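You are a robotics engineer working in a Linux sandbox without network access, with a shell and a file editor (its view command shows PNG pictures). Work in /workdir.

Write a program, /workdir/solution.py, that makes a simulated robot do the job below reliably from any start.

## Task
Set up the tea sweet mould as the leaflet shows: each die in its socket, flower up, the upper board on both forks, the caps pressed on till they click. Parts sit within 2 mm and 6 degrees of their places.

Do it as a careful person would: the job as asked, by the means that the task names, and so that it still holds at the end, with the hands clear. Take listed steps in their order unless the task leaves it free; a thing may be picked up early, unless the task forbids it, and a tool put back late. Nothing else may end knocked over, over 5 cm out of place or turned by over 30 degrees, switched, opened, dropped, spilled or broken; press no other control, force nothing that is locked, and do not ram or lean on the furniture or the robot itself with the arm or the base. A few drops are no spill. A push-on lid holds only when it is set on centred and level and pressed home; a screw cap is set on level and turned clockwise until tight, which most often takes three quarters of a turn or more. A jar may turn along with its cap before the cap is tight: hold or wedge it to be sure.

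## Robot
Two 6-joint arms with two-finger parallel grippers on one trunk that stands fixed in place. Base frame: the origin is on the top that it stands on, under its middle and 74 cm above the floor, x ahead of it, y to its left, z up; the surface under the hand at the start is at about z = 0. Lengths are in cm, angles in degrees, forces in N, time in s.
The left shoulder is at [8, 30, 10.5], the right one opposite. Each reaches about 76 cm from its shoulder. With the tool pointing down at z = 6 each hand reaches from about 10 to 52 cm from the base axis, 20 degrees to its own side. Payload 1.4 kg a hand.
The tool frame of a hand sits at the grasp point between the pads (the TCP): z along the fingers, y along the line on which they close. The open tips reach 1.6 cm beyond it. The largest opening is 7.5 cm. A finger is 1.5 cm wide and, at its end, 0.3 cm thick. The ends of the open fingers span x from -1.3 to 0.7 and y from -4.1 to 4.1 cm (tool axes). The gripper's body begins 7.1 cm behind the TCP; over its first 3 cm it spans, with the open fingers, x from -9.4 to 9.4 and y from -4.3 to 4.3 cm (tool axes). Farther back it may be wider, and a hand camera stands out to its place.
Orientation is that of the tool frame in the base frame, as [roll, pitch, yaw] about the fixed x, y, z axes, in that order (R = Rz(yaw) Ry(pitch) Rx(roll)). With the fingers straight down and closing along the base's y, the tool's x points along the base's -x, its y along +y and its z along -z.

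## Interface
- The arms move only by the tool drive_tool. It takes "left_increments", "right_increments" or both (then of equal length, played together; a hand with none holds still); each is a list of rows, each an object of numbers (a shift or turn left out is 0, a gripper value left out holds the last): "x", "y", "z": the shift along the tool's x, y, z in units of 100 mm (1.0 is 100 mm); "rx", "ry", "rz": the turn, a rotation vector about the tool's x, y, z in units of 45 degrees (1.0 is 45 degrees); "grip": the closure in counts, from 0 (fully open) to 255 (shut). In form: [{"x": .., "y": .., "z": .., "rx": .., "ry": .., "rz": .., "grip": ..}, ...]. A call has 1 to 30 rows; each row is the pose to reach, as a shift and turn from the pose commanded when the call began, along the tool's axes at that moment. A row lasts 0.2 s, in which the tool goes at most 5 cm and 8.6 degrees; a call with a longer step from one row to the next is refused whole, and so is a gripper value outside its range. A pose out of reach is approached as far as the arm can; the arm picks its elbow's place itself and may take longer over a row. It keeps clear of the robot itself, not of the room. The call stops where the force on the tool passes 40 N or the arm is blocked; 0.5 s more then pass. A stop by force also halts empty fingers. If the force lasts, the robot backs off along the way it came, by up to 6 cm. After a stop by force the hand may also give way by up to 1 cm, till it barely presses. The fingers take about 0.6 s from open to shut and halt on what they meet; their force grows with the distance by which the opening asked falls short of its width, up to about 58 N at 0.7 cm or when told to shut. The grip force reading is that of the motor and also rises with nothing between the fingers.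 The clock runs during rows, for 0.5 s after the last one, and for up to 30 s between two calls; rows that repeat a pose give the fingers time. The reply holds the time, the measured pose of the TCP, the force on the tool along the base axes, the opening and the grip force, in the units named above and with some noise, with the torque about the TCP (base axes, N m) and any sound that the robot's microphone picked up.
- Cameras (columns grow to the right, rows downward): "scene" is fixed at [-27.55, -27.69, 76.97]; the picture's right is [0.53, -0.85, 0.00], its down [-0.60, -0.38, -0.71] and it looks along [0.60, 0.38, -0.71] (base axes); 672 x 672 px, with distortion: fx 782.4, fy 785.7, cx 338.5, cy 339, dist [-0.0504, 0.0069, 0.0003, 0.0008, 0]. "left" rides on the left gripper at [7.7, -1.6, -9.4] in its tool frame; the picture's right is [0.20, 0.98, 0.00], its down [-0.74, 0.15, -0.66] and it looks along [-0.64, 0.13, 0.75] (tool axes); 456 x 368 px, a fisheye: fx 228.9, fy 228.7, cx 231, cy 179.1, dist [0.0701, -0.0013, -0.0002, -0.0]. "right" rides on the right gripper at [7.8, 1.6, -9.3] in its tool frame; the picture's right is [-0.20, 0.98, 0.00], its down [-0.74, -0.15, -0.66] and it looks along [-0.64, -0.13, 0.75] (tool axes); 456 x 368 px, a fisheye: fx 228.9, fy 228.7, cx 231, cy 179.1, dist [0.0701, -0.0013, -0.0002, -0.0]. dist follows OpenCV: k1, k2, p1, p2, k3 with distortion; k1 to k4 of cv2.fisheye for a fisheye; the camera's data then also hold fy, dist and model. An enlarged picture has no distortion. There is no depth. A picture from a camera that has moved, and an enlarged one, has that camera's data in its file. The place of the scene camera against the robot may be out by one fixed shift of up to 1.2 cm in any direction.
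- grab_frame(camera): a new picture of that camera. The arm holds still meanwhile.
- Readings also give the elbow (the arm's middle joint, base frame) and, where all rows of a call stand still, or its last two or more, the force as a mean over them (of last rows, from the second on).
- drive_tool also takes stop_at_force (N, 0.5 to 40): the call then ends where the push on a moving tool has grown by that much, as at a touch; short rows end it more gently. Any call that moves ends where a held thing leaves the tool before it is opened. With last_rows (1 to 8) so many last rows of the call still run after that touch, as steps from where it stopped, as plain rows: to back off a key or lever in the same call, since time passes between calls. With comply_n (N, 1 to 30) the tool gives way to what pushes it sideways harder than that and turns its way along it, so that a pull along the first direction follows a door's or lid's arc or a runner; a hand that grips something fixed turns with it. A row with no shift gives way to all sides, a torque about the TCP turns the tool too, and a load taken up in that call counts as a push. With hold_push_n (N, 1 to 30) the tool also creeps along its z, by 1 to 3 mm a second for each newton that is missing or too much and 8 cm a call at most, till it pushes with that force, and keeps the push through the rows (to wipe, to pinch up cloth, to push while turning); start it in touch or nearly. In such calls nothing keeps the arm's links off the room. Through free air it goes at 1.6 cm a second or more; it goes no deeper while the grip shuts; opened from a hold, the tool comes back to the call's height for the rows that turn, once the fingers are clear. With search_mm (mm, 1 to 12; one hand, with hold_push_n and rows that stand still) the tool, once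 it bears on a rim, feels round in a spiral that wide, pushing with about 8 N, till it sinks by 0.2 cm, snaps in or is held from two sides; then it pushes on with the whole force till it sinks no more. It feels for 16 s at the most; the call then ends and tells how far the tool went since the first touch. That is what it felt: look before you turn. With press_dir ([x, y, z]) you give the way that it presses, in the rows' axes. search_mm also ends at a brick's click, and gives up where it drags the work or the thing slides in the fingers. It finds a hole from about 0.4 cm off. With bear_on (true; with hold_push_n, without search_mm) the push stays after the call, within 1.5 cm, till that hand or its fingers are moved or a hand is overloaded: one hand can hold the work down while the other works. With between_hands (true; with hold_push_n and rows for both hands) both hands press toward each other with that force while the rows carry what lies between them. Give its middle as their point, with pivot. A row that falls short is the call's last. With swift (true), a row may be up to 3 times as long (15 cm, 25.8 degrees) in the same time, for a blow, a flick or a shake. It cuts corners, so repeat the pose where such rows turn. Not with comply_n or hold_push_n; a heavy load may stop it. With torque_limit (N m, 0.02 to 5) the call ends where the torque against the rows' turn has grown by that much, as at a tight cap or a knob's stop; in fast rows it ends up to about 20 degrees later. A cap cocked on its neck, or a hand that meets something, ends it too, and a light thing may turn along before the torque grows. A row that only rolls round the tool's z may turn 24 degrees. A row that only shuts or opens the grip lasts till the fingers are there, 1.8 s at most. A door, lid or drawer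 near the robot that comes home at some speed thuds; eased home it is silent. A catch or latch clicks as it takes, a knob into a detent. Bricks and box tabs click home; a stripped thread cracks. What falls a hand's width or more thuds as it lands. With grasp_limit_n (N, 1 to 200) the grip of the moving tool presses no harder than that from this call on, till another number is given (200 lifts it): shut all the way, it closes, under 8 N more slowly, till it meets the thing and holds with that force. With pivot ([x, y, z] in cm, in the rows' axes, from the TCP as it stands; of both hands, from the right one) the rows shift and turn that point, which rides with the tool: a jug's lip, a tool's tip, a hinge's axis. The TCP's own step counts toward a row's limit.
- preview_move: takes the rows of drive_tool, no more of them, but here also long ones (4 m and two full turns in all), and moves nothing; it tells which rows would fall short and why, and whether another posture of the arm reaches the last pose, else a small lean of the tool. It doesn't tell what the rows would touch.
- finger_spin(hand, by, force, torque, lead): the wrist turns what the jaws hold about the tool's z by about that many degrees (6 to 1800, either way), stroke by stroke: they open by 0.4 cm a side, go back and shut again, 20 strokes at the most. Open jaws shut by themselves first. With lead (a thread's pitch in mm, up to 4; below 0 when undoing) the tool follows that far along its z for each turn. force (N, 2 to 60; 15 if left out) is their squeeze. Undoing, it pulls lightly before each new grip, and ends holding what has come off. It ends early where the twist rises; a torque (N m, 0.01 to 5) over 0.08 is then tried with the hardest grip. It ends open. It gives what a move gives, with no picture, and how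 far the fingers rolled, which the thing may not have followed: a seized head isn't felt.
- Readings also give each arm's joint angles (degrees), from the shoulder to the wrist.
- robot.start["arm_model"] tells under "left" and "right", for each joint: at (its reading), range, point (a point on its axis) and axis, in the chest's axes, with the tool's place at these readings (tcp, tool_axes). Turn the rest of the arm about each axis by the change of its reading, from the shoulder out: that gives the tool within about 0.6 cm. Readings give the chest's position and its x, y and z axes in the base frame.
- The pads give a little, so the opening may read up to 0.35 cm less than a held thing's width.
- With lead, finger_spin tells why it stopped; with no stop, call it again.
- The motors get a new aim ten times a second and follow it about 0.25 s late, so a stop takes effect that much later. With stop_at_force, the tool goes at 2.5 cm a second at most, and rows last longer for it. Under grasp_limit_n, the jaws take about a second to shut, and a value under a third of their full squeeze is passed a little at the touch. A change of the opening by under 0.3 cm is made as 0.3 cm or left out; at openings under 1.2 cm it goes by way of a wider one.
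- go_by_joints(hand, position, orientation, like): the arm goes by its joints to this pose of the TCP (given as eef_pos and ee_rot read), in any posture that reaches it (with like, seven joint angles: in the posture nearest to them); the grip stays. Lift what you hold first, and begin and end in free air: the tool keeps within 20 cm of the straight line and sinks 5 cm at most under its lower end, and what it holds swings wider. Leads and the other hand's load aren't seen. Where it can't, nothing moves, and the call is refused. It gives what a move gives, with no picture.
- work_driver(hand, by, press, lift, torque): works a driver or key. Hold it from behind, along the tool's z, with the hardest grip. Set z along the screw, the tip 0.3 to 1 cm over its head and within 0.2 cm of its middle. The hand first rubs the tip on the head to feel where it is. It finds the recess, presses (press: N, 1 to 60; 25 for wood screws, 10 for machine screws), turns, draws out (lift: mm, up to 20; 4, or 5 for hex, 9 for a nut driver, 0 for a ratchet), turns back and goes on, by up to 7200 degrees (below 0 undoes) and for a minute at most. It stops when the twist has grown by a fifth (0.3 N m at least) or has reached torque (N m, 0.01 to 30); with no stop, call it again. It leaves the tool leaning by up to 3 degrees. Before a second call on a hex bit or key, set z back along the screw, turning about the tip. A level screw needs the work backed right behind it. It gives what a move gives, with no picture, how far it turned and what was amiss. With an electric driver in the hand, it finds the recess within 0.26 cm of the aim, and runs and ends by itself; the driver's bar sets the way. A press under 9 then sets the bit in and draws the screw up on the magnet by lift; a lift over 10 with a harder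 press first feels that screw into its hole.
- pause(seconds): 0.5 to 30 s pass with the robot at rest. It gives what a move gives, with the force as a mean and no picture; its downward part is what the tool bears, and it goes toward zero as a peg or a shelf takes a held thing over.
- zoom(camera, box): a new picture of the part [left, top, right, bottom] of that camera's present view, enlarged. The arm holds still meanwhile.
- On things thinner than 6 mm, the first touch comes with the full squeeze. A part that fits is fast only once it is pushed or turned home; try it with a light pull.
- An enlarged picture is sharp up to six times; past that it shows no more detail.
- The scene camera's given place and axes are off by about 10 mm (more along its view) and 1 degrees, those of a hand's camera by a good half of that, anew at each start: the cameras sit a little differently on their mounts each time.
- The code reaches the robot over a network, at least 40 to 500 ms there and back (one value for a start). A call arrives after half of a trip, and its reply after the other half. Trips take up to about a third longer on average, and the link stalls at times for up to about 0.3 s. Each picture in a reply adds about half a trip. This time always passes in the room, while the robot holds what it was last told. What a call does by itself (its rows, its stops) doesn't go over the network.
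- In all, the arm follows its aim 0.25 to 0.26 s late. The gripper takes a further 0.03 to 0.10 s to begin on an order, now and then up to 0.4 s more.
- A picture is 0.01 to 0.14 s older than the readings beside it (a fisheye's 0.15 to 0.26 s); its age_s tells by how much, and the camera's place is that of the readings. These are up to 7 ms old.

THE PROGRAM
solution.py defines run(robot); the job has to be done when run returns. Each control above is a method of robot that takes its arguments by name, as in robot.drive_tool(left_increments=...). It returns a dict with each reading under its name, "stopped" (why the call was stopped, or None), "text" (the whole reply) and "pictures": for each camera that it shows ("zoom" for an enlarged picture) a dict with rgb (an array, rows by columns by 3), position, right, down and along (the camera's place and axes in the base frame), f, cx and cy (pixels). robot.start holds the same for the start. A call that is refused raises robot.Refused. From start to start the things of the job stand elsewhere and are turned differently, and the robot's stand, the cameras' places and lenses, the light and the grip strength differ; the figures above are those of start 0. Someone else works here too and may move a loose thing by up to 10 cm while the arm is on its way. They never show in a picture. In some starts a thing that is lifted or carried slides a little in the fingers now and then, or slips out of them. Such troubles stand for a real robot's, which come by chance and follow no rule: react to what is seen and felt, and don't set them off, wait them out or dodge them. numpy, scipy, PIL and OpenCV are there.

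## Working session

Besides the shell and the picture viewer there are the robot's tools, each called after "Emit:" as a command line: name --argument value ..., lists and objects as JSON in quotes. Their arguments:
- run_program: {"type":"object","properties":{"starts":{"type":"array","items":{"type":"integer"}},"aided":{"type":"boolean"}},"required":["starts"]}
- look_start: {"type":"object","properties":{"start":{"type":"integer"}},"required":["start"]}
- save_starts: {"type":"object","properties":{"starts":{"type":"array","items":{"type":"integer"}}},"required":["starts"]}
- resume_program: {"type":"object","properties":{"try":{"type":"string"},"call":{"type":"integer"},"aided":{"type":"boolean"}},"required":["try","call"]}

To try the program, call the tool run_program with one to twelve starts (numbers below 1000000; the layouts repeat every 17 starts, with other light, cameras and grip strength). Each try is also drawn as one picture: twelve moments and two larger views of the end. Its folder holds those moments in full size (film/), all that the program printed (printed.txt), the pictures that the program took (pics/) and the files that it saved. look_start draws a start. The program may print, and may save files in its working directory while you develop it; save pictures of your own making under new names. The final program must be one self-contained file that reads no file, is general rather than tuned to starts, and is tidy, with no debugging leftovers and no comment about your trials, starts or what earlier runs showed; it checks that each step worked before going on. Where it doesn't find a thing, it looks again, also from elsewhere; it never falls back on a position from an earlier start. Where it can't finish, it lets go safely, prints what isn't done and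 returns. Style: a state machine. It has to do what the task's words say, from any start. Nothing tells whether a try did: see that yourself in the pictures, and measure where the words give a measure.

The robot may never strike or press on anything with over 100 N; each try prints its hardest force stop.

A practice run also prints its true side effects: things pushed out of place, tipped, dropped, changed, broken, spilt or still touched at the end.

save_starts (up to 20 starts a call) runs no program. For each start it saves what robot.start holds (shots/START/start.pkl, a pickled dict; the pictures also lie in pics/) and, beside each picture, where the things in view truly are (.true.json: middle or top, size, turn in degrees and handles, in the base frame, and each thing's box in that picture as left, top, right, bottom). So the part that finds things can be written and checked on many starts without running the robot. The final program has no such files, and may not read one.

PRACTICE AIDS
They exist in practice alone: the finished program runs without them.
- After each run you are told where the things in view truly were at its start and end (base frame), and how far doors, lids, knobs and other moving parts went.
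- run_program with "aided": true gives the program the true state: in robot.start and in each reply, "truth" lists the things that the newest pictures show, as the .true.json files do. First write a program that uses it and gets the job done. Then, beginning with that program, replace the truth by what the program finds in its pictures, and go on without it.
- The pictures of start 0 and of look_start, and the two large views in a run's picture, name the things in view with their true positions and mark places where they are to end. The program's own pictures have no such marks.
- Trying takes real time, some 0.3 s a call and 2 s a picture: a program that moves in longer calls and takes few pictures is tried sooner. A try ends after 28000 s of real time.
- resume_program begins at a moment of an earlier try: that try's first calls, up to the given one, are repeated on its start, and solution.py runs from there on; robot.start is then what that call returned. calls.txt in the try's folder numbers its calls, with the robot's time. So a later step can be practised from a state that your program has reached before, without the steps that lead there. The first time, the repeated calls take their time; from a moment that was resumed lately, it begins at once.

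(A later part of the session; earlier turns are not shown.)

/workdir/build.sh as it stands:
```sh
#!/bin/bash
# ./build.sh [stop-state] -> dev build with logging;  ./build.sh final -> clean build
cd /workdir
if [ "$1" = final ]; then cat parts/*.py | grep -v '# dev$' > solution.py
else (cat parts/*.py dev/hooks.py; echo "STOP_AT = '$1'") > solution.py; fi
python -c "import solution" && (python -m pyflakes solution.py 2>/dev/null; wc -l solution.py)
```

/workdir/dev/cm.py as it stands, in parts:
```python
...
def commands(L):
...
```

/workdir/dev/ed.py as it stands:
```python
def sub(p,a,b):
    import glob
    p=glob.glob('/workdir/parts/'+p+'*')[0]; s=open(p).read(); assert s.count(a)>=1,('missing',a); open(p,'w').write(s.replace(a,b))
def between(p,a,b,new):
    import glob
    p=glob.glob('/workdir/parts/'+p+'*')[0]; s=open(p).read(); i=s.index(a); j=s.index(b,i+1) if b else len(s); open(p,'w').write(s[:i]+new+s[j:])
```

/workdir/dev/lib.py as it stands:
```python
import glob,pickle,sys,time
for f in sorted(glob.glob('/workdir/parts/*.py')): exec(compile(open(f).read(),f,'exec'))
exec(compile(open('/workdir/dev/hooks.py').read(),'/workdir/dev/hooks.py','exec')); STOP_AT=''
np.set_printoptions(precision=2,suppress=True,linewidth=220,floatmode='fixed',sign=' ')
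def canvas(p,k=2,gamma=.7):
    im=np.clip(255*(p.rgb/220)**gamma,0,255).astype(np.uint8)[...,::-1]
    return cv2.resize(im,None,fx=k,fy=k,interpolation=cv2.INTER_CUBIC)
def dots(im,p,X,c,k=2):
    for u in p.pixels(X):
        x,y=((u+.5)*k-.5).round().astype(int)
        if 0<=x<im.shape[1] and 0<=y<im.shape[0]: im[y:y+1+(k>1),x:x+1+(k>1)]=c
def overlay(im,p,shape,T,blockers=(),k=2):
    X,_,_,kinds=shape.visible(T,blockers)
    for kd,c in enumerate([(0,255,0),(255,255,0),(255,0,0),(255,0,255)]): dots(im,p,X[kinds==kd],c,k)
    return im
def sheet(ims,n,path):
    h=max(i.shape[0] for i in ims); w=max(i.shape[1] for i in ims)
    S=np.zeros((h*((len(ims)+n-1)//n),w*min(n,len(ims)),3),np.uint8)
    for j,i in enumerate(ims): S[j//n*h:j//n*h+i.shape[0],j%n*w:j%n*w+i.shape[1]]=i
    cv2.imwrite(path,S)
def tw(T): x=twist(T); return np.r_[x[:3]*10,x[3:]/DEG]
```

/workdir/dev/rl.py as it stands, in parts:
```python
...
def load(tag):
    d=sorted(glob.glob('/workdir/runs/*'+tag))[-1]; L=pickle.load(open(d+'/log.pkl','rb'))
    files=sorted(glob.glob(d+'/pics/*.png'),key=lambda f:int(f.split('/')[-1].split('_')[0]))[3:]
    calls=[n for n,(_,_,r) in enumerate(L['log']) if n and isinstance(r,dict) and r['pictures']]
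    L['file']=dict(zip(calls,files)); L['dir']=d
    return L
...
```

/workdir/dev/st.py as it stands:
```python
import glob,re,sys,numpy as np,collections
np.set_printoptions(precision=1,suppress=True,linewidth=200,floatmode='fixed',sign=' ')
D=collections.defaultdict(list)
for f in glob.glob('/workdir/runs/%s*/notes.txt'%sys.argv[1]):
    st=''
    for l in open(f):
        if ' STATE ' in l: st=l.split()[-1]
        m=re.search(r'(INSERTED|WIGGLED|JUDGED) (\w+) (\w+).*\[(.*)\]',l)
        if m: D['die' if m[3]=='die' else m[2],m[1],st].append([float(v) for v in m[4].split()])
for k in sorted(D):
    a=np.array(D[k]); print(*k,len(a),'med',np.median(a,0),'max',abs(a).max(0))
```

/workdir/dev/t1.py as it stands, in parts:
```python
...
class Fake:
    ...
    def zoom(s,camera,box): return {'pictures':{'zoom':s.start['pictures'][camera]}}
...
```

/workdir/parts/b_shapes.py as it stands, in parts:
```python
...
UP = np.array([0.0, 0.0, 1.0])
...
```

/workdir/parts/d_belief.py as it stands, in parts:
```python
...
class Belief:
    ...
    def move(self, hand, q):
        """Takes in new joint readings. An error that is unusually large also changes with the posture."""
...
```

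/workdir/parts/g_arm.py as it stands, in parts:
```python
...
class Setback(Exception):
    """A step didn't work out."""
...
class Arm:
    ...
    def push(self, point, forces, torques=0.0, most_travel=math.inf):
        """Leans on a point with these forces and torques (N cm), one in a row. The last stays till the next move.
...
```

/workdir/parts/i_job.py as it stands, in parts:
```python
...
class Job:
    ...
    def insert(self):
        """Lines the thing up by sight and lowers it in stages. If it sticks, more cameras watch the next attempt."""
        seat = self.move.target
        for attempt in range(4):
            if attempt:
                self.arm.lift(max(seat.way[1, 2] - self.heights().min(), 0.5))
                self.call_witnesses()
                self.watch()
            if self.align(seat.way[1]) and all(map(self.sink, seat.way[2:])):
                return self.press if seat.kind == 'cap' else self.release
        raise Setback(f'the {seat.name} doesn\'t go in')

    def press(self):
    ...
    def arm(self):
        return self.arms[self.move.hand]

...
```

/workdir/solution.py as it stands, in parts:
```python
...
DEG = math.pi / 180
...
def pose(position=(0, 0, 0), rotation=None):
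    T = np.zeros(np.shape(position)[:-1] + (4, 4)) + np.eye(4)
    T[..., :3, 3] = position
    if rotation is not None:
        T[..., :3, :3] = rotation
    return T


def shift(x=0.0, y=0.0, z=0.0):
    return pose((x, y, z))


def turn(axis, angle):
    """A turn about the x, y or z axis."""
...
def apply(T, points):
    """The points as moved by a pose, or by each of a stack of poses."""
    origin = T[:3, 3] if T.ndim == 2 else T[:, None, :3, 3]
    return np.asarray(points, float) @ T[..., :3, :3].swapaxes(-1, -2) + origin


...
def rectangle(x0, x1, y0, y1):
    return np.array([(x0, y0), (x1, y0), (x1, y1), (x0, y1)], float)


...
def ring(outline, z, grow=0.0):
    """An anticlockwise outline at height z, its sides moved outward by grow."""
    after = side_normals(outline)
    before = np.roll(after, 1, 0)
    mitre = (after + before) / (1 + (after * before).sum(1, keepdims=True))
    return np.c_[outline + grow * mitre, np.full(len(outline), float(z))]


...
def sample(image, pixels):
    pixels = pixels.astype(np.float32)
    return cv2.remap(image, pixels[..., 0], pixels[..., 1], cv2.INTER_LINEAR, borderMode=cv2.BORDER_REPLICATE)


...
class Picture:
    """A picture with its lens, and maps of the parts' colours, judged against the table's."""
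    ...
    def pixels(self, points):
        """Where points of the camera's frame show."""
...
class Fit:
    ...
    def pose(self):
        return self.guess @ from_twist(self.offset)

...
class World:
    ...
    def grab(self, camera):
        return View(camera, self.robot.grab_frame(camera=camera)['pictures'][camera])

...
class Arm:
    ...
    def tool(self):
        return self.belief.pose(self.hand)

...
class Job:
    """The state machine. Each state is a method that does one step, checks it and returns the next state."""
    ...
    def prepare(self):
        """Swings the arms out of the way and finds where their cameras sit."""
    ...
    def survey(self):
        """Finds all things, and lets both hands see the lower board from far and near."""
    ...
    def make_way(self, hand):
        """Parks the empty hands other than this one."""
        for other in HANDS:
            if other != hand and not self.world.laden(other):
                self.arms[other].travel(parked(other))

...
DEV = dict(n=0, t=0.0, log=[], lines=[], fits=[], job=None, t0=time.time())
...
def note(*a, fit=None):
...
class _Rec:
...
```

```bash
cd /workdir; ./s 023; python dev/st.py 023; for s in 36 37 38 39 44 50 51 52 53 54 55 56; do echo "== $s"; ./n $s | grep -E 'WIGGLED|GONE|leant|PRESSED [0-9]* False' | cut -c1-170; done; grep -h "leant\|hardest\|touch" runs/023_*/printed.txt | head
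```

```text
023_start36 507 658s END cpu 65.79 wall 767.57 | tbl 1 wig 1 ins 10 mov 3 gone 0 press [] OK
      142 the square die is not where it was 
023_start37 530 820s END cpu 60.38 wall 849.30 | tbl 1 wig 1 ins 10 mov 3 gone 0 press [] OK
      342 stopped in row 9 (right hand): the held thing left the tool; the comm 
023_start38 488 622s END cpu 55.98 wall 734.07 | tbl 1 wig 0 ins 10 mov 0 gone 0 press [] OK
023_start39 655 995s END cpu 86.57 wall 1024.73 | tbl 0 wig 3 ins 11 mov 0 gone 1 press [] OK
      368 the fork by the round die is not in its place | 460 stopped in row 9 (left hand): the held thing left the tool; the comma 
023_start44 523 690s END cpu 60.77 wall 768.37 | tbl 1 wig 0 ins 10 mov 0 gone 0 press [] OK
      471 the cap 2 is not where it was 
023_start50 463 660s END cpu 52.32 wall 774.11 | tbl 0 wig 3 ins 10 mov 6 gone 0 press [] OK
023_start51 523 636s END cpu 71.12 wall 789.04 | tbl 0 wig 1 ins 10 mov 8 gone 0 press [] OK
      234 the fork by the diamond die is not in its place 
023_start52 479 726s END cpu 67.07 wall 834.53 | tbl 0 wig 0 ins 10 mov 2 gone 0 press [] OK
023_start53 530 723s END cpu 81.74 wall 833.35 | tbl 1 wig 2 ins 10 mov 1 gone 1 press [] OK
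023_start54 498 758s END cpu 56.67 wall 812.30 | tbl 1 wig 2 ins 10 mov 2 gone 0 press [] OK
      122 the diamond die is not where it was 
023_start55 492 799s END cpu 54.79 wall 814.17 | tbl 1 wig 1 ins 10 mov 1 gone 0 press [] OK
023_start56 468 749s END cpu 54.89 wall 787.23 | tbl 0 wig 0 ins 10 mov 2 gone 0 press [] OK
cap INSERTED insert 24 med [ 0.1 -0.2  1.2  0.1  0.0 -0.1] max [  1.0   1.3  10.4   1.1   0.3   0.4]
cap JUDGED inspect 24 med [ 0.2  0.1  0.1  0.0 -0.1  0.0] max [ 0.7  0.7  0.1  0.1  0.1  0.5]
cap JUDGED release 24 med [ 0.2  0.0  0.1  0.0 -0.1  0.0] max [ 0.9  0.9  0.8  0.6  0.8  0.6]
cap WIGGLED insert 1 med [ 0.1 -0.9  1.5 -0.5  0.2 -0.5] max [ 0.1  0.9  1.5  0.5  0.2  0.5]
die INSERTED insert 60 med [-0.1 -0.3  0.9  0.1  0.0  0.0] max [  1.7   1.1  10.5   0.9   0.8   0.4]
die JUDGED inspect 96 med [-0.2 -0.2  0.1  0.0  0.0  0.0] max [ 0.8  0.8  0.1  0.1  0.1  0.9]
die JUDGED release 60 med [-0.2 -0.5  0.9  0.0  0.0  0.0] max [ 1.5  1.1  1.9  0.5  0.3  0.4]
die WIGGLED insert 10 med [-0.9 -0.8  0.5 -0.1  0.1 -0.1] max [ 1.8  1.3  1.2  0.7  0.9  0.4]
fork INSERTED insert 25 med [ 0.7 -0.1  0.4 -0.1  0.0 -0.1] max [ 1.6  0.7  0.9  0.6  0.4  0.5]
fork JUDGED inspect 79 med [ 0.7  0.0  0.1  0.0  0.0 -0.1] max [ 1.8  0.8  0.3  0.5  0.4  0.9]
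fork JUDGED release 25 med [ 0.6 -0.1  0.3 -0.1  0.0 -0.1] max [ 1.9  0.8  0.8  0.6  0.5  0.6]
fork WIGGLED insert 2 med [  5.6   1.3  35.2   0.1   0.2   0.3] max [  6.4   1.4  35.4   0.4   0.3   0.7]
upper INSERTED insert 12 med [ 0.0 -0.1  0.2  0.2  0.0  0.0] max [ 0.5  0.4  1.1  0.4  0.2  0.1]
upper JUDGED inspect 48 med [-0.1 -0.2 -0.1  0.0 -0.1  0.0] max [ 0.6  0.8  0.1  0.1  0.1  0.2]
upper JUDGED release 12 med [-0.1 -0.2 -0.2  0.2  0.0  0.0] max [ 0.6  0.5  0.5  0.5  0.2  0.2]
upper WIGGLED insert 1 med [ 0.1 -0.7 15.9 -0.4  0.3 -0.1] max [  0.1   0.7  15.9   0.4   0.3   0.1]
== 36
171 248s WIGGLED square die [-1.2 -0.3 0.2 0.7 -0.0 -0.1]
== 37
178 266s WIGGLED hexagonal die [-0.9 -1.3 0.6 -0.4 0.5 -0.2]
== 38
== 39
231 360s WIGGLED diamond die [-0.5 -0.7 0.5 -0.2 -0.3 -0.3]
243 382s   GONE fork 2
345 513s WIGGLED fork by the round die [6.4 1.4 35.1 0.4 0.1 0.0]
542 796s WIGGLED upper board [0.1 -0.7 15.9 -0.4 0.3 -0.1]
== 44
== 50
166 242s WIGGLED hexagonal die [-1.6 -0.7 1.2 -0.1 0.3 0.3]
198 288s WIGGLED diamond die [-0.8 -1.1 0.4 -0.3 -0.0 -0.0]
413 575s WIGGLED cap by the diamond die [0.1 -0.9 1.5 -0.5 0.2 -0.5]
== 51
321 392s WIGGLED fork by the round die [4.8 1.2 35.4 -0.2 0.3 0.7]
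== 52
== 53
95 145s   GONE oval die
165 247s WIGGLED square die [-1.8 -0.6 0.5 0.1 0.4 -0.1]
230 344s WIGGLED oval die [-0.9 -0.1 -0.3 0.2 0.9 -0.0]
== 54
110 171s WIGGLED square die [-0.6 -1.0 0.6 -0.0 0.0 -0.4]
183 294s WIGGLED hexagonal die [-0.6 -1.2 0.5 -0.3 0.5 0.1]
== 55
214 359s WIGGLED round die [1.0 -0.8 0.9 -0.1 -0.6 -0.2]
== 56
```

```bash
cd /workdir && ls pics | head -30; ls dev | head -80; ls runs | tr '\n' ' '; df -h . | tail -1
```

```text
an1.py
an2.py
bc.py
bc2.py
bc3.py
cal1.pkl
cal1.py
cal2.py
cal3.py
cm.py
col.py
col2.py
e1.py
e2.py
e3.py
ed.py
exp1.py
exp2.py
exp3.py
exp4.py
exp7.py
exp8.py
exp_common.py
ext.py
fake.py
fing0.py
fing1.py
fv.py
fviews.pkl
hooks.py
k1.py
k2.py
keep
kin0.py
lag.py
lag2.py
lag3.py
lag4.py
lag5.py
lag6.py
lf0.py
lf1.py
lib.py
maps.py
meas0.py
meas1.py
meas2.py
meas3.py
mounts.pkl
mv.py
oor.py
prev.pkl
pv.py
pv2.py
pv3.py
pv4.py
rep.py
rep2.py
rep3.py
rep4.py
rep5.py
rep6.py
rep7.py
rep8.py
rf.py
rl.py
sc.py
st.py
stiff.py
t1.py
t10.py
t3.py
t4.py
t5.py
t6.py
t7.py
t8.py
t9.py
tops.py
tops2.py
002_start3 003_start13 004_start0 004_start12 004_start3 004_start5 004_start9 005_start0 005_start11 006_start6 008_start0 009_start11 009_start16 009_start21 009_start3 010_start3 011_start3 012_start3 013_start3 014_start0 014_start1 014_start10 014_start11 014_start2 014_start5 014_start7 014_start8 015_start0 015_start1 015_start12 015_start13 015_start14 015_start15 015_start16 015_start4 015_start5 015_start6 015_start8 015_start9 016_start3 017_start3 018_start1 018_start15 018_start19 018_start24 018_start25 018_start27 018_start28 018_start31 018_start32 018_start33 018_start4 018_start5 019_start3 019_start4 020_start15 020_start31 020_start32 020_start4 020_start40 020_start41 020_start42 020_start45 021_start31 022_start34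 022_start35 022_start43 022_start46 022_start47 022_start48 022_start49 022_start58 023_start36 023_start37 023_start38 023_start39 023_start44 023_start50 023_start51 023_start52 023_start53 023_start54 023_start55 023_start56 /dev/vda        252G  7.3G   74G   9% /
```

```bash
cd /workdir && ./n 39 | awk '$1>=300 && $1<=440' | grep -E "JUDGED fork|INSERTED|sunk|STATE|SETB|PLAN|align|WIGG" | cut -c1-120; echo; ./n 51 | awk '$1>=215 && $1<=360' | grep -E "JUDGED fork|INSERTED|sunk|SETB|PLAN|align|WIGG|MOVED" | cut -c1-120
```

```text
301 470s align 0.09 [0.4 -0.8 -0.2 -0.1 0.1 -0.0]
304 473s sunk fork by the round die [4.9 -0.2 43.6 -0.3 0.0 0.2]
307 477s sunk fork by the round die [4.4 0.0 39.9 -0.7 0.0 0.3]
324 494s align 0.08 [0.2 0.5 0.5 0.0 -0.3 0.3]
331 499s sunk fork by the round die [4.3 -0.6 43.9 0.2 0.1 -0.1]
338 504s sunk fork by the round die [4.9 -0.5 39.7 -0.5 0.4 -0.0]
345 513s WIGGLED fork by the round die [6.4 1.4 35.1 0.4 0.1 0.0]
352 520s sunk fork by the round die [1.2 0.4 6.9 0.5 0.0 -0.2]
359 525s INSERTED fork by the round die [0.8 0.1 0.7 0.4 0.1 -0.1]
359 525s STATE release
368 534s JUDGED fork by the round die True 1.33 [1.9 -0.1 0.3 -0.4 0.2 -0.5]
368 534s SETBACK the fork by the round die is not in its place
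368 534s STATE recover
372 543s STATE choose
372 543s STATE inspect
382 560s JUDGED fork by the round die True 1.32 [1.8 -0.1 0.3 -0.5 0.1 -0.5]
392 585s JUDGED fork by the diamond die True 0.41 [0.6 0.2 0.1 -0.0 0.1 -0.2]
392 585s STATE choose
392 585s PLAN fork 2 left 0.81 fork by the round die 10.15
392 585s STATE approach
403 612s STATE take
408 617s STATE carry
411 619s STATE insert
414 622s align 0.09 [0.5 -0.5 1.8 -0.3 -0.0 0.0]
417 625s sunk fork by the round die [4.5 -0.5 44.4 -0.2 -0.0 0.1]
420 628s sunk fork by the round die [4.1 -0.1 31.4 -0.2 -0.1 0.3]
423 632s sunk fork by the round die [1.0 0.7 8.6 -0.3 -0.0 0.3]
426 634s INSERTED fork by the round die [0.9 -0.1 0.8 -0.6 -0.2 -0.0]
426 634s STATE release
431 640s JUDGED fork by the round die True 0.79 [1.1 -0.1 0.8 -0.6 -0.1 -0.1]
431 640s STATE choose
431 640s STATE inspect
438 647s JUDGED fork by the round die True 0.56 [0.8 -0.3 0.1 -0.1 -0.1 -0.2]

217 271s align 0.05 [-0.1 -0.1 1.2 0.3 -0.3 -0.0]
220 273s sunk fork by the diamond die [4.8 -0.1 42.5 -0.1 -0.1 -0.1]
223 275s sunk fork by the diamond die [5.0 -0.2 31.6 -0.1 -0.1 -0.2]
226 278s sunk fork by the diamond die [2.0 -0.4 9.3 -0.5 -0.0 -0.3]
229 281s INSERTED fork by the diamond die [1.6 -0.2 0.9 -0.3 -0.3 -0.1]
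234 286s JUDGED fork by the diamond die True 1.12 [1.6 -0.2 0.8 0.3 -0.5 -0.1]
234 286s SETBACK the fork by the diamond die is not in its place
251 312s JUDGED fork by the diamond die True 0.75 [1.0 -0.0 0.2 0.4 -0.4 -0.1]
251 312s PLAN fork 1 left 14.04 fork by the round die 50.02
276 354s align 0.07 [-0.5 -0.2 -0.1 0.1 0.1 -0.2]
279 357s sunk fork by the round die [3.6 -0.8 43.5 0.2 0.2 -0.5]
282 359s sunk fork by the round die [4.8 -5.9 40.5 -1.4 -0.2 0.2]
291 371s   MOVED lower board
296 377s   MOVED lower board
300 377s   MOVED lower board
300 377s align 0.07 [0.6 0.4 0.9 0.2 -0.2 0.0]
307 381s sunk fork by the round die [4.8 -1.7 42.8 0.3 0.1 -0.3]
312 384s   MOVED lower board
314 384s sunk fork by the round die [5.5 -1.4 40.3 -1.4 0.2 0.8]
321 392s WIGGLED fork by the round die [4.8 1.2 35.4 -0.2 0.3 0.7]
328 397s sunk fork by the round die [2.3 0.6 7.6 0.1 0.0 0.3]
335 400s INSERTED fork by the round die [0.8 -0.4 0.3 -0.1 0.0 0.5]
344 406s JUDGED fork by the round die True 0.60 [0.8 -0.4 0.3 -0.6 0.0 0.3]
352 421s JUDGED fork by the round die True 0.80 [1.1 -0.3 0.1 -0.1 0.0 0.2]
360 430s JUDGED fork by the diamond die True 0.91 [1.3 -0.0 0.1 0.1 -0.1 0.0]
360 430s PLAN upper board left 1.93 upper board 15.06
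```

```bash
cd /workdir && ls dev/keep | head -30; ls runs/002_start3/pics 2>/dev/null | head -3; ls runs/023_start56/pics | head -40 | tr '\n' ' '
```

```text
scenes014.pkl
000_scene.png
000_left.json 000_left.png 000_right.json 000_right.png 000_scene.json 000_scene.png 005_left.json 005_left.png 006_zoom.json 006_zoom.png 012_right.json 012_right.png 013_zoom.json 013_zoom.png 015_scene.json 015_scene.png 016_zoom.json 016_zoom.png 017_zoom.json 017_zoom.png 018_zoom.json 018_zoom.png 020_zoom.json 020_zoom.png 021_zoom.json 021_zoom.png 022_zoom.json 022_zoom.png 023_zoom.json 023_zoom.png 025_zoom.json 025_zoom.png 026_zoom.json 026_zoom.png 027_zoom.json 027_zoom.png 028_zoom.json 028_zoom.png 029_zoom.json 029_zoom.png 
```

```bash
cd /workdir && cat > dev/exp9.py <<'EOF'


def run(robot):
    from PIL import Image
    DEV['job'] = job = Job(_Rec(robot))
    job.prepare(); job.survey(); job.make_way(None)
    w = job.world
    view = w.grab('scene')
    front = w.belief.pose('leaflet', view.frame) @ shift(y=-9.65) @ turn('x', 63 * DEG)
    for n, (x0, x1, y0, y1) in enumerate(((-21, 1, 14, 30), (-1, 21, 14, 30), (-21, 1, 0, 16), (-1, 21, 0, 16))):
        u = view.picture.pixels(apply(front, ring(rectangle(x0, x1, y0, y1), 0)))
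        r = robot.zoom(camera='scene', box=[int(v) for v in np.clip(np.r_[u.min(0), u.max(0)], 0, 671)])
        p = Picture(r['pictures']['zoom'])
        X, Y = np.meshgrid(np.linspace(x0, x1, 660), np.linspace(y1, y0, 480))
        Image.fromarray(sample(r['pictures']['zoom']['rgb'], p.pixels(apply(front, np.dstack([X, Y, 0 * X]).reshape(-1, 3))).reshape(480, 660, 2))).save(f'leaf{n}.png')
EOF
./build.sh && cat dev/exp9.py >> solution.py; ls old | head; find . -name "*leaf*png" | head
```

```text
2225 solution.py
parts_v0
parts_v1
parts_v2
parts_v3
parts_v4
```

Emit:
run_program --starts '[56]' --aided true

```text
start 56: the program ran to its end; ended at 100 s after 55 calls; force stops 0; side effects: none; picture: runs/024_start56/film.png
truly, at the start (base frame, cm): lower die board middle [39.3, 5.1, 4.3], turned -84.0 degrees; round sweet die middle [56.3, 40.2, 2.0], turned -41.0 degrees; square sweet die middle [29.4, 48.6, 2.0], turned -42.0 degrees; oval sweet die middle [40.1, 39.6, 2.0], turned -57.0 degrees; hexagonal sweet die middle [32.1, 41.0, 2.0], turned -97.0 degrees; diamond sweet die middle [30.0, 32.4, 2.0], turned -13.0 degrees; upper cup board middle [26.6, 10.5, 1.2], turned -101.0 degrees; spacer fork middle [14.5, -20.4, 0.8], turned -34.0 degrees; spacer fork middle [23.1, -23.7, 0.8], turned 46.0 degrees; red post cap middle [24.5, -11.5, 1.1], turned -139.0 degrees; red post cap middle [33.0, -18.3, 1.1], turned 3.0 degrees; sweet mould leaflet middle [63.5, 5.9, 13.3], turned -101.0 degrees
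truly, at the end (base frame, cm): lower die board middle [39.3, 5.1, 4.3], turned -84.0 degrees; round sweet die middle [56.3, 40.2, 2.0], turned -41.0 degrees; square sweet die middle [29.4, 48.6, 2.0], turned -42.0 degrees; oval sweet die middle [40.1, 39.6, 2.0], turned -57.0 degrees; hexagonal sweet die middle [32.1, 41.0, 2.0], turned -97.0 degrees; diamond sweet die middle [30.0, 32.4, 2.0], turned -13.0 degrees; upper cup board middle [26.6, 10.5, 1.2], turned -101.0 degrees; spacer fork middle [14.5, -20.4, 0.8], turned -34.0 degrees; spacer fork middle [23.1, -23.7, 0.8], turned 46.0 degrees; red post cap middle [24.5, -11.5, 1.1], turned -139.0 degrees; red post cap middle [33.0, -18.3, 1.1], turned 3.0 degrees
```

```bash
cd /workdir && ./build.sh; python -c "
import numpy as np; from PIL import Image
a=[np.array(Image.open(f'runs/024_start56/leaf{n}.png')) for n in range(4)]
Image.fromarray(np.vstack([np.hstack([a[0][:450,:630],a[1][:450,30:]]),np.hstack([a[2][30:,:630],a[3][30:,30:]])])).save('dev/keep/leaflet.png')"
```

```text
2225 solution.py
```

View /workdir/dev/keep/leaflet.png

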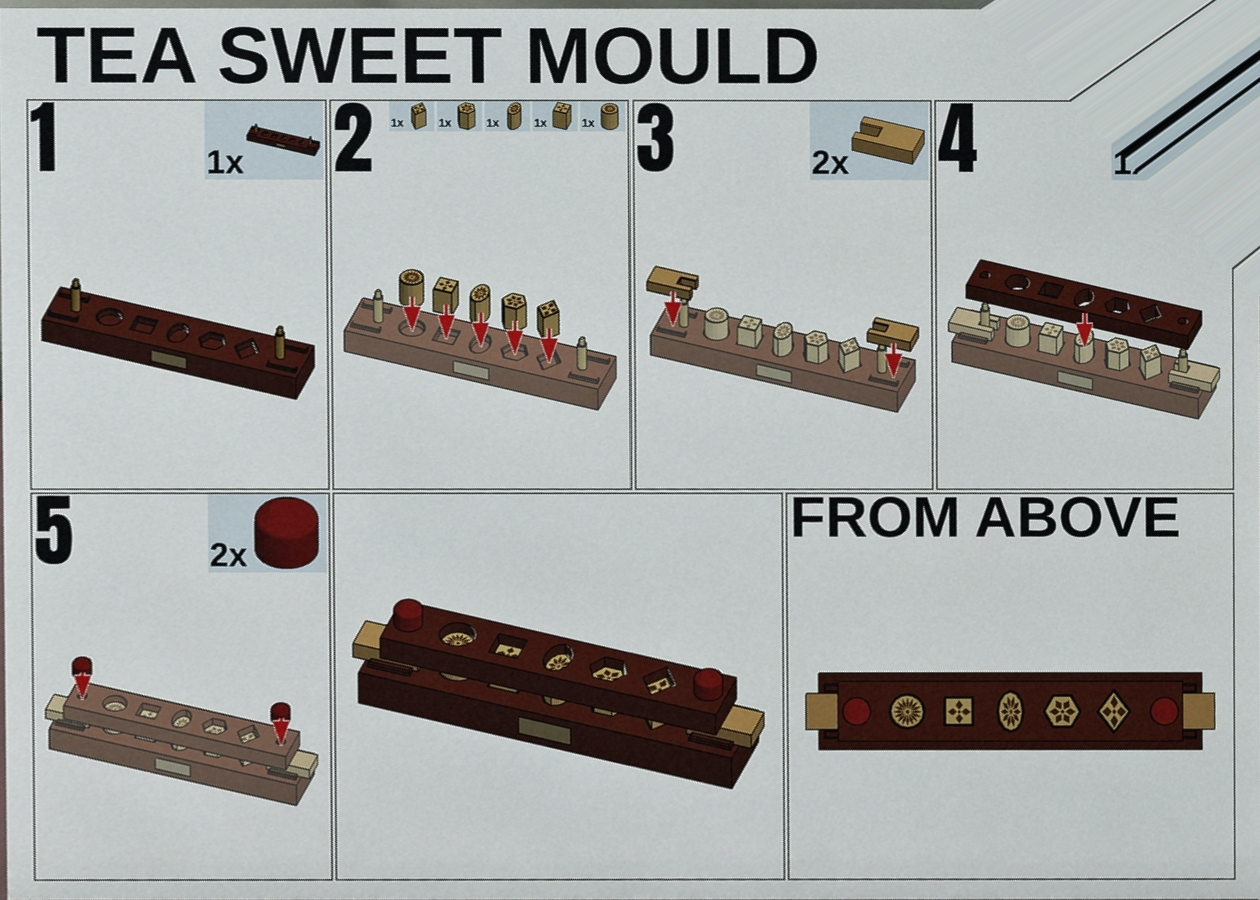

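```bash
cd /workdir/dev && cat > _e.py <<'EOF'
from ed import *
sub('i',"""                return self.press if seat.kind == 'cap' else self.release
        raise Setback(f'the {seat.name} doesn\\'t go in')
""","""                return {'fork': self.slide, 'cap': self.press}.get(seat.kind, self.release)
        raise Setback(f'the {seat.name} doesn\\'t go in')

    def slide(self):
        \"\"\"Slides the fork lightly up to its post.\"\"\"
        place = self.world.pose(self.lower) @ self.move.target.place
        self.arm.push(place[:3, 3], -np.outer((0, 1, 2, 2.5, 2.5, 1, 0), place[:3, 0]) - UP, most_travel=1.2)
        return self.release
""")
EOF
python _e.py; rm _e.py; cd ..; ./build.sh; cat dev/hooks.py; cat dev/exp7.py; cd dev; (timeout 550 python fake.py 2 3 4 5 topple > /tmp/f1.txt 2>&1 & timeout 550 python fake.py 10 11 14 16 topple > /tmp/f2.txt 2>&1; wait); cat /tmp/f1.txt /tmp/f2.txt
```

```text
2231 solution.py


# ---- development hooks
import pickle, time, traceback, os
DEV = dict(n=0, t=0.0, log=[], lines=[], fits=[], job=None, t0=time.time())
def tw(T): x = twist(T); return np.r_[x[:3] * 10, x[3:] / DEG]
def _fmt(a):
    if isinstance(a, np.ndarray): return '[' + ' '.join('%.1f' % v for v in a.ravel()) + ']'
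    if isinstance(a, (float, np.floating)): return '%.2f' % a
    return str(a)
def note(*a, fit=None):
    s = '%d %.0fs ' % (DEV['n'], DEV['t']) + ' '.join(map(_fmt, a))
    if fit is not None:
        s += ' F%d q%.2f p%.2f e%.0f s%.0f ' % (len(DEV['fits']), fit.quality, fit.paint, fit.expected, fit.sharpness) + _fmt(tw(from_twist(fit.offset)))
        X, _, _, k = fit._edges()
        DEV['fits'].append([(p.call, p.pixels(X).astype(np.float32), k.astype(np.int8)) for p in fit.pictures])
        DEV.setdefault('refit', []).append(dict(line=s, kind=next((n for n, v in SHAPES.items() if v is fit.shape), None), parts=[(next(n for n, v in SHAPES.items() if v is a), b) for a, b in getattr(fit.shape, 'parts', [])[1:]], lenience=fit.lenience, guess=fit.guess, doubt=fit.doubt, pose=fit.pose, error=fit.error,
            blockers=[b.astype(np.float32) for b in fit.blockers], backdrop=[b.astype(np.float32) for b in fit.backdrop], calls=[p.call for p in fit.pictures], table=fit.pictures[0].table_colour))
    if a[0] == 'STATE':
        w = DEV['job'].world
        DEV.setdefault('states', []).append((DEV['n'], a[1], {t.name: w.pose(t) for t in w.things if t.known}))
        if a[1] == STOP_AT: raise SystemExit
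    DEV['lines'].append(s)
_init = Picture.__init__
def _pinit(self, data, *a): _init(self, data, *a); self.call = data.get('call')
Picture.__init__ = _pinit
class _Rec:
    def __init__(s, r): s.r = r; s.start = r.start; s.Refused = r.Refused; s.keep('start', {}, r.start)
    def keep(s, name, k, r):
        for c, p in r.get('pictures', {}).items(): p['call'] = '%03d_%s' % (DEV['n'], c)
        DEV['t'] = r.get('time', DEV['t'])
        DEV['log'].append((name, k, {**r, 'pictures': {c: {a: b for a, b in p.items() if a != 'rgb'} for c, p in r.get('pictures', {}).items()}}))
    def __getattr__(s, name):
        def f(**k):
            try: r = getattr(s.r, name)(**k)
            except s.Refused as e:
                DEV['n'] += 1; DEV['log'].append((name, k, str(e))); raise
            DEV['n'] += 1; s.keep(name, k, r)
            odd = {a: b for a, b in r.items() if not a.startswith(('left_', 'right_', 'chest', 'taken')) and 'joints allow' not in a and 'times; it' not in a and a not in ('text', 'time', 'pictures', 'truth') and b is not None}
            if odd: note('REPLY', odd)
            return r
        return f
def run(robot):
    try:
        DEV['job'] = Job(_Rec(robot)); DEV['job'].run()
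    except SystemExit: pass
    except Exception:
        note('CRASH', traceback.format_exc()); raise
    finally:
        note('END', 'cpu', time.process_time(), 'wall', time.time() - DEV['t0'])
        open('notes.txt', 'w').write('\n'.join(DEV['lines']) + '\n')
        pickle.dump({k: DEV.get(k) for k in ('log', 'fits', 'states', 'refit')}, open('log.pkl', 'wb'))


def run(robot):
    job=Job(_Rec(robot)); DEV['job']=job; job.prepare(); w=job.world; arm=job.arms['left']; h='left'
    rnd=np.random.default_rng(int(robot.start['pictures']['scene']['rgb'].sum())); out=[]; t0=time.time()
    lo,hi=joint_limits(h); q=rnd.uniform(lo,hi,(1500000,6))*(.8,1,1,1,.6,1); q=q[(abs(q[:,1:4].sum(1)-170*DEG)<60*DEG)&(joint_room(h,q)>2*DEG)&(q[:,0]<30*DEG)]
    T=tool_pose(h,q); p=T[:,:3,3]; ok=(p[:,2]>1)&(p[:,2]<11)&(T[:,2,2]<-.5)&(abs(T[:,2,1])<.4)&(p[:,0]>3); q,T,p=q[ok],T[ok],p[ok]
    groups=[np.flatnonzero(m) for m in ((norm(p[:,:2]-(6,30))<20)&(norm(p[:,:2]-(6,30))>6),q[:,2]>150*DEG,(norm(p[:,:2]-(6,-30))<18),(norm(p[:,:2])<16))]
    while len(out)<700 and time.time()-t0<900:
        g=len(out)%4; i=rnd.choice(groups[g]); b=q[i]
        away=unit(np.r_[p[i,:2]-((6,30),(6,30),(6,-30),(0,0))[g],0]); a=solve_joints(h,pose(9*away+(0,0,4))@T[i])
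        if not joint_room(h,a)>0: continue
        top=np.r_[a[0],parked(h)[1:4],a[4:]]
        path=np.vstack([np.linspace(arm.q,top,6)[1:],np.linspace(top,a,6)[1:],np.linspace(a,b,21)[1:]])
        rows=[dict(zip(('x','y','z','rx','ry','rz'),map(float,twist(inv(arm.command)@c)/np.repeat((10,45*DEG),3)))) for c in tool_pose(h,path)]
        try: r=robot.preview_move(left_increments=rows)['text']
        except robot.Refused as e: r='REFUSED '+str(e)
        out.append((g,path,r))
    pickle.dump(out,open('probe.pkl','wb')); print(len(out),time.time()-t0)
2 cpu 82 sim 707 hex:R2/10 squ:L2/25 ova:L4/30 rou:R22/40>T rou:L7/32 dia:L38/16>T dia:L19/51>T dia:R3/21 for:R1/0 for:R11/5>T for:L1/16 upp:R4/10 cap:Linf/60 cap:R15/10>T cap:L8/45 cap:Linf/60 cap:Linf/60 {" the cap 1 can't be reached": 2}
3 cpu 76 sim 519 squ:L1/15 dia:R2/25 ova:R3/25 hex:L4/30 rou:R22/40>T rou:L8/32 for:R1/10 for:R8/35 upp:R2/20 cap:Linf/60 cap:Linf/60 cap:Linf/60 cap:Linf/60 {" the cap 1 can't be reached": 2}
4 cpu 119 sim 361 rou:R33/55>T rou:R11/31 squ:L30/40>T squ:L15/6>T squ:R9/50 ova:Linf/0 hex:L24/0>T hex:L11/30 ova:Linf/0 dia:Linf/0 ova:Linf/0 dia:Linf/0 {" the oval die can't be reached": 2}
5 cpu 131 sim 998 ova:L1/10 rou:L28/40>T rou:R14/1>T rou:L7/50 squ:L31/40>T squ:R15/51>T squ:L0/11 hex:L36/40>T hex:L25/1>T hex:R15/30 dia:L34/19>T dia:L20/51>T dia:L3/19 for:R1/15 for:R10/15>T for:L1/10 upp:L1/15 cap:R13/45 cap:R14/5>T cap:L8/45 {}
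10 cpu 129 sim 974 hex:L1/15 rou:L25/40>T rou:R10/46 squ:L29/40>T squ:R18/52>T squ:L1/21 ova:L23/0>T ova:R15/50>T ova:L1/15 dia:L38/40>T dia:R20/53>T dia:L3/19 for:R2/20 for:R11/0>T for:L5/10 upp:L3/20 cap:Linf/60 cap:R20/18>T cap:L9/45 cap:Linf/60 cap:Linf/60 {" the cap 1 can't be reached": 2}
11 cpu 78 sim 303 squ:L0/10 rou:L9/5 ova:Linf/0 hex:L22/0>T hex:L12/30 ova:Linf/0 dia:R19/52>T dia:R3/20 ova:Linf/0 ova:Linf/0 {" the oval die can't be reached": 2}
14 cpu 101 sim 563 rou:R0/5 dia:R1/10 squ:R28/5>T squ:L23/40>T squ:R10/32 ova:R17/50>T ova:R0/4 hex:L23/5>T hex:R13/30 for:R2/10 for:R5/15 upp:R1/10 cap:Linf/60 cap:Linf/150 cap:Linf/60 cap:Linf/150 {" the cap 1 can't be reached": 2}
16 cpu 101 sim 313 rou:L16/10>T rou:L9/50 squ:L23/15>T squ:L13/50 ova:Linf/0 hex:L22/0>T hex:L11/30 ova:Linf/0 dia:Linf/0 ova:Linf/0 dia:Linf/0 {" the oval die can't be reached": 2}
```

```bash
cd /workdir && for f in $(grep -l "left the tool" runs/*/notes.txt); do echo $f; grep -E "PLAN|STATE|SETBACK.*left the tool" $f | grep -B3 -m1 "left the tool" | cut -c1-110; done; echo; grep -H "MOVED" runs/02[0-3]*/notes.txt runs/018*/notes.txt | grep -v "lower\|leaflet" | cut -c6-90
```

```text
runs/018_start15/notes.txt
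235 289s STATE approach
244 302s STATE take
250 308s STATE carry
252 315s SETBACK stopped in row 1 (right hand): the held thing left the tool; the commanded pose is now the me
runs/018_start19/notes.txt
388 491s STATE approach
396 502s STATE take
401 507s STATE carry
402 510s SETBACK stopped in row 4 (right hand): the held thing left the tool; the commanded pose is now the me
runs/022_start46/notes.txt
345 513s PLAN upper board left 1.49 upper board 10.09
345 513s STATE approach
355 529s STATE take
358 534s SETBACK stopped in row 9 (left hand): the held thing left the tool; the commanded pose is now the mea
runs/023_start37/notes.txt
331 495s PLAN upper board right 2.25 upper board 24.87
331 495s STATE approach
339 510s STATE take
342 515s SETBACK stopped in row 9 (right hand): the held thing left the tool; the commanded pose is now the me
runs/023_start39/notes.txt
446 659s PLAN upper board left 1.10 upper board 15.05
446 659s STATE approach
457 683s STATE take
460 687s SETBACK stopped in row 9 (left hand): the held thing left the tool; the commanded pose is now the mea

020_start15/notes.txt:67 88s   MOVED square die
020_start15/notes.txt:84 106s   MOVED upper board
020_start15/notes.txt:108 132s   MOVED diamond die
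020_start32/notes.txt:49 81s   MOVED upper board
020_start32/notes.txt:60 92s   MOVED upper board
020_start41/notes.txt:178 227s   MOVED round die
020_start41/notes.txt:209 266s   MOVED diamond die
022_start43/notes.txt:136 249s   MOVED round die
022_start47/notes.txt:32 49s   MOVED upper board
022_start47/notes.txt:47 74s   MOVED upper board
022_start49/notes.txt:295 344s   MOVED fork 1
022_start49/notes.txt:300 348s   MOVED fork 1
022_start49/notes.txt:314 368s   MOVED fork 1
023_start36/notes.txt:226 334s   MOVED diamond die
023_start37/notes.txt:389 616s   MOVED upper board
023_start50/notes.txt:28 39s   MOVED upper board
023_start50/notes.txt:29 39s   MOVED oval die
023_start50/notes.txt:30 39s   MOVED hexagonal die
023_start50/notes.txt:160 233s   MOVED hexagonal die
023_start51/notes.txt:381 482s   MOVED upper board
023_start52/notes.txt:357 554s   MOVED upper board
023_start55/notes.txt:357 584s   MOVED upper board
018_start15/notes.txt:62 93s   MOVED square die 22.76
018_start15/notes.txt:455 580s   MOVED fork 2 11.22
018_start15/notes.txt:608 782s   MOVED upper board 7.70
018_start19/notes.txt:44 62s   MOVED fork 1 6.86
018_start25/notes.txt:97 144s   MOVED round die 9.78
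018_start31/notes.txt:130 179s   MOVED square die 6.71
018_start31/notes.txt:372 484s   MOVED cap 2 13.45
018_start31/notes.txt:439 608s   MOVED cap 1 7.36
018_start32/notes.txt:626 924s   MOVED fork 2 5.33
018_start32/notes.txt:746 1070s   MOVED upper board 8.86
018_start32/notes.txt:879 1254s   MOVED upper board 8.17
018_start32/notes.txt:926 1312s   MOVED upper board 9.09
018_start32/notes.txt:995 1419s   MOVED upper board 91.68
018_start32/notes.txt:1007 1437s   MOVED upper board 5.36
018_start32/notes.txt:1019 1451s   MOVED upper board 10.82
018_start32/notes.txt:1025 1458s   MOVED upper board 8.39
018_start32/notes.txt:1031 1465s   MOVED upper board 8.02
018_start32/notes.txt:1159 1660s   MOVED upper board 7.34
018_start32/notes.txt:1173 1684s   MOVED upper board 40.74
018_start32/notes.txt:1284 1838s   MOVED upper board 7.62
018_start33/notes.txt:44 84s   MOVED upper board 8.73
```

```bash
cd /workdir && grep -E "PLAN" runs/018_start15/notes.txt | awk '$1<253' | tail -1;  grep -E "PLAN" runs/018_start19/notes.txt | awk '$1<403' | tail -1; python - <<'EOF'
import pickle
for d,n,h in (('018_start15',252,'right'),('018_start19',402,'right'),('022_start46',358,'left'),('023_start37',342,'right'),('023_start39',460,'left')):
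    L=pickle.load(open(f'runs/{d}/log.pkl','rb'))['log']; print(d)
    for i in range(n-3,n+2):
        nm,k,r=L[i]
        if h+'_eef_pos' in r: print('  ',i,nm,len(k.get(h+'_increments',[])),r['time'],r[h+'_eef_pos'],r[h+'_finger_gap'],r[h+'_grasp_force'],r[h+'_contact_force'],r.get('heard'))
EOF
cat runs/023_start39/printed.txt | head
```

```text
235 289s PLAN fork 2 right 1.81 fork by the round die 10.01
388 491s PLAN upper board right 3.86 upper board 4.95
018_start15
   251 drive_tool 24 313.5 [45.92, -21.02, 21.04] 3.32 0.1 [4.2, 0.9, 1.5] None
   252 drive_tool 18 314.6 [45.78, -20.55, 21.35] 0.0 39.1 [-0.3, -0.1, 0.1] thud
   253 pause 0 316.7 [45.78, -20.54, 21.36] 0.0 39.3 [0.7, 0.3, 0.4] None
018_start19
   399 drive_tool 9 507.1 [25.57, -10.87, 6.23] 5.58 55.3 [0.2, -1.1, -3.8] None
   402 drive_tool 16 509.5 [27.1, -9.8, 10.45] 0.0 40.6 [-0.5, -0.9, -0.1] None
   403 pause 0 511.5 [27.09, -9.79, 10.45] 0.0 41.0 [0.4, 2.2, -0.3] None
022_start46
   355 drive_tool 8 529.4 [28.41, 17.27, 2.33] 7.38 0.0 [-0.6, -0.1, 0.6] None
   357 drive_tool 5 531.7 [28.45, 17.29, 2.25] 5.58 54.3 [0.3, -1.3, 0.9] None
   358 drive_tool 9 534.1 [28.41, 17.32, 6.7] 0.0 40.0 [-1.3, 0.5, -2.5] None
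   359 pause 0 536.3 [28.41, 17.34, 6.68] 0.0 39.9 [0.0, 0.3, 0.5] None
023_start37
   339 drive_tool 8 509.6 [16.16, -5.73, 2.07] 7.4 0.1 [-0.4, 0.5, 0.7] None
   341 drive_tool 5 512.2 [16.12, -5.82, 1.85] 5.56 56.1 [-0.9, -0.3, 1.6] None
   342 drive_tool 9 514.8 [16.24, -5.99, 6.34] 0.0 40.3 [-0.1, 1.4, 0.4] None
   343 pause 0 517.0 [16.17, -5.96, 6.35] 0.0 40.2 [0.3, 0.6, 0.4] None
023_start39
   457 drive_tool 8 682.7 [26.42, 10.05, 2.3] 7.38 0.0 [-0.6, -0.1, 0.6] None
   459 drive_tool 5 684.9 [26.42, 10.04, 2.23] 5.58 54.8 [0.9, -1.7, 1.1] None
   460 drive_tool 9 687.3 [26.49, 10.07, 6.71] 0.0 40.8 [-1.0, 1.3, -2.4] None
   461 pause 0 689.5 [26.45, 10.06, 6.69] 0.0 40.6 [0.1, 0.5, -0.7] None
```

```bash
cd /workdir && cat > dev/exp10.py <<'EOF'


# practice: the program itself lets go of one thing in mid-carry, to try the recovery
_send0, _carry0 = Arm._send, Job.carry
def _carry(job):
    if 'victim' not in DEV:
        DEV['rnd'] = np.random.default_rng(int(job.world.robot.start['pictures']['scene']['rgb'].sum()))
        DEV['victim'] = DEV['rnd'].choice([0, 1, 2, 3, 4, 0, 2, 4, 5, 7, 8, 9, 8]); DEV['count'] = -1
    DEV['count'] += 1
    DEV['armed'] = DEV['count'] == DEV['victim']
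    return _carry0(job)
_carry.__name__ = 'carry'; Job.carry = _carry
def _send(arm, commands, gaps=None):
    if DEV.get('armed') and gaps is None and len(commands) > 6:
        DEV['armed'] = False
        n = DEV['rnd'].integers(0, len(commands) - 3); g = arm.world.gap[arm.hand]
        _send0(arm, commands[:n + 4], [0] * n + [g + 0.7] * 4)
        _send0(arm, [arm.command] * 3, [0] * 3); arm.adrift = True
        note('DROPPED', DEV['job'].move.thing.name, arm.tool[:3, 3])
        raise Setback('let go in practice')
    _send0(arm, commands, gaps)
Arm._send = _send
EOF
./build.sh && cat dev/exp10.py >> solution.py
```

```text
2231 solution.py
```

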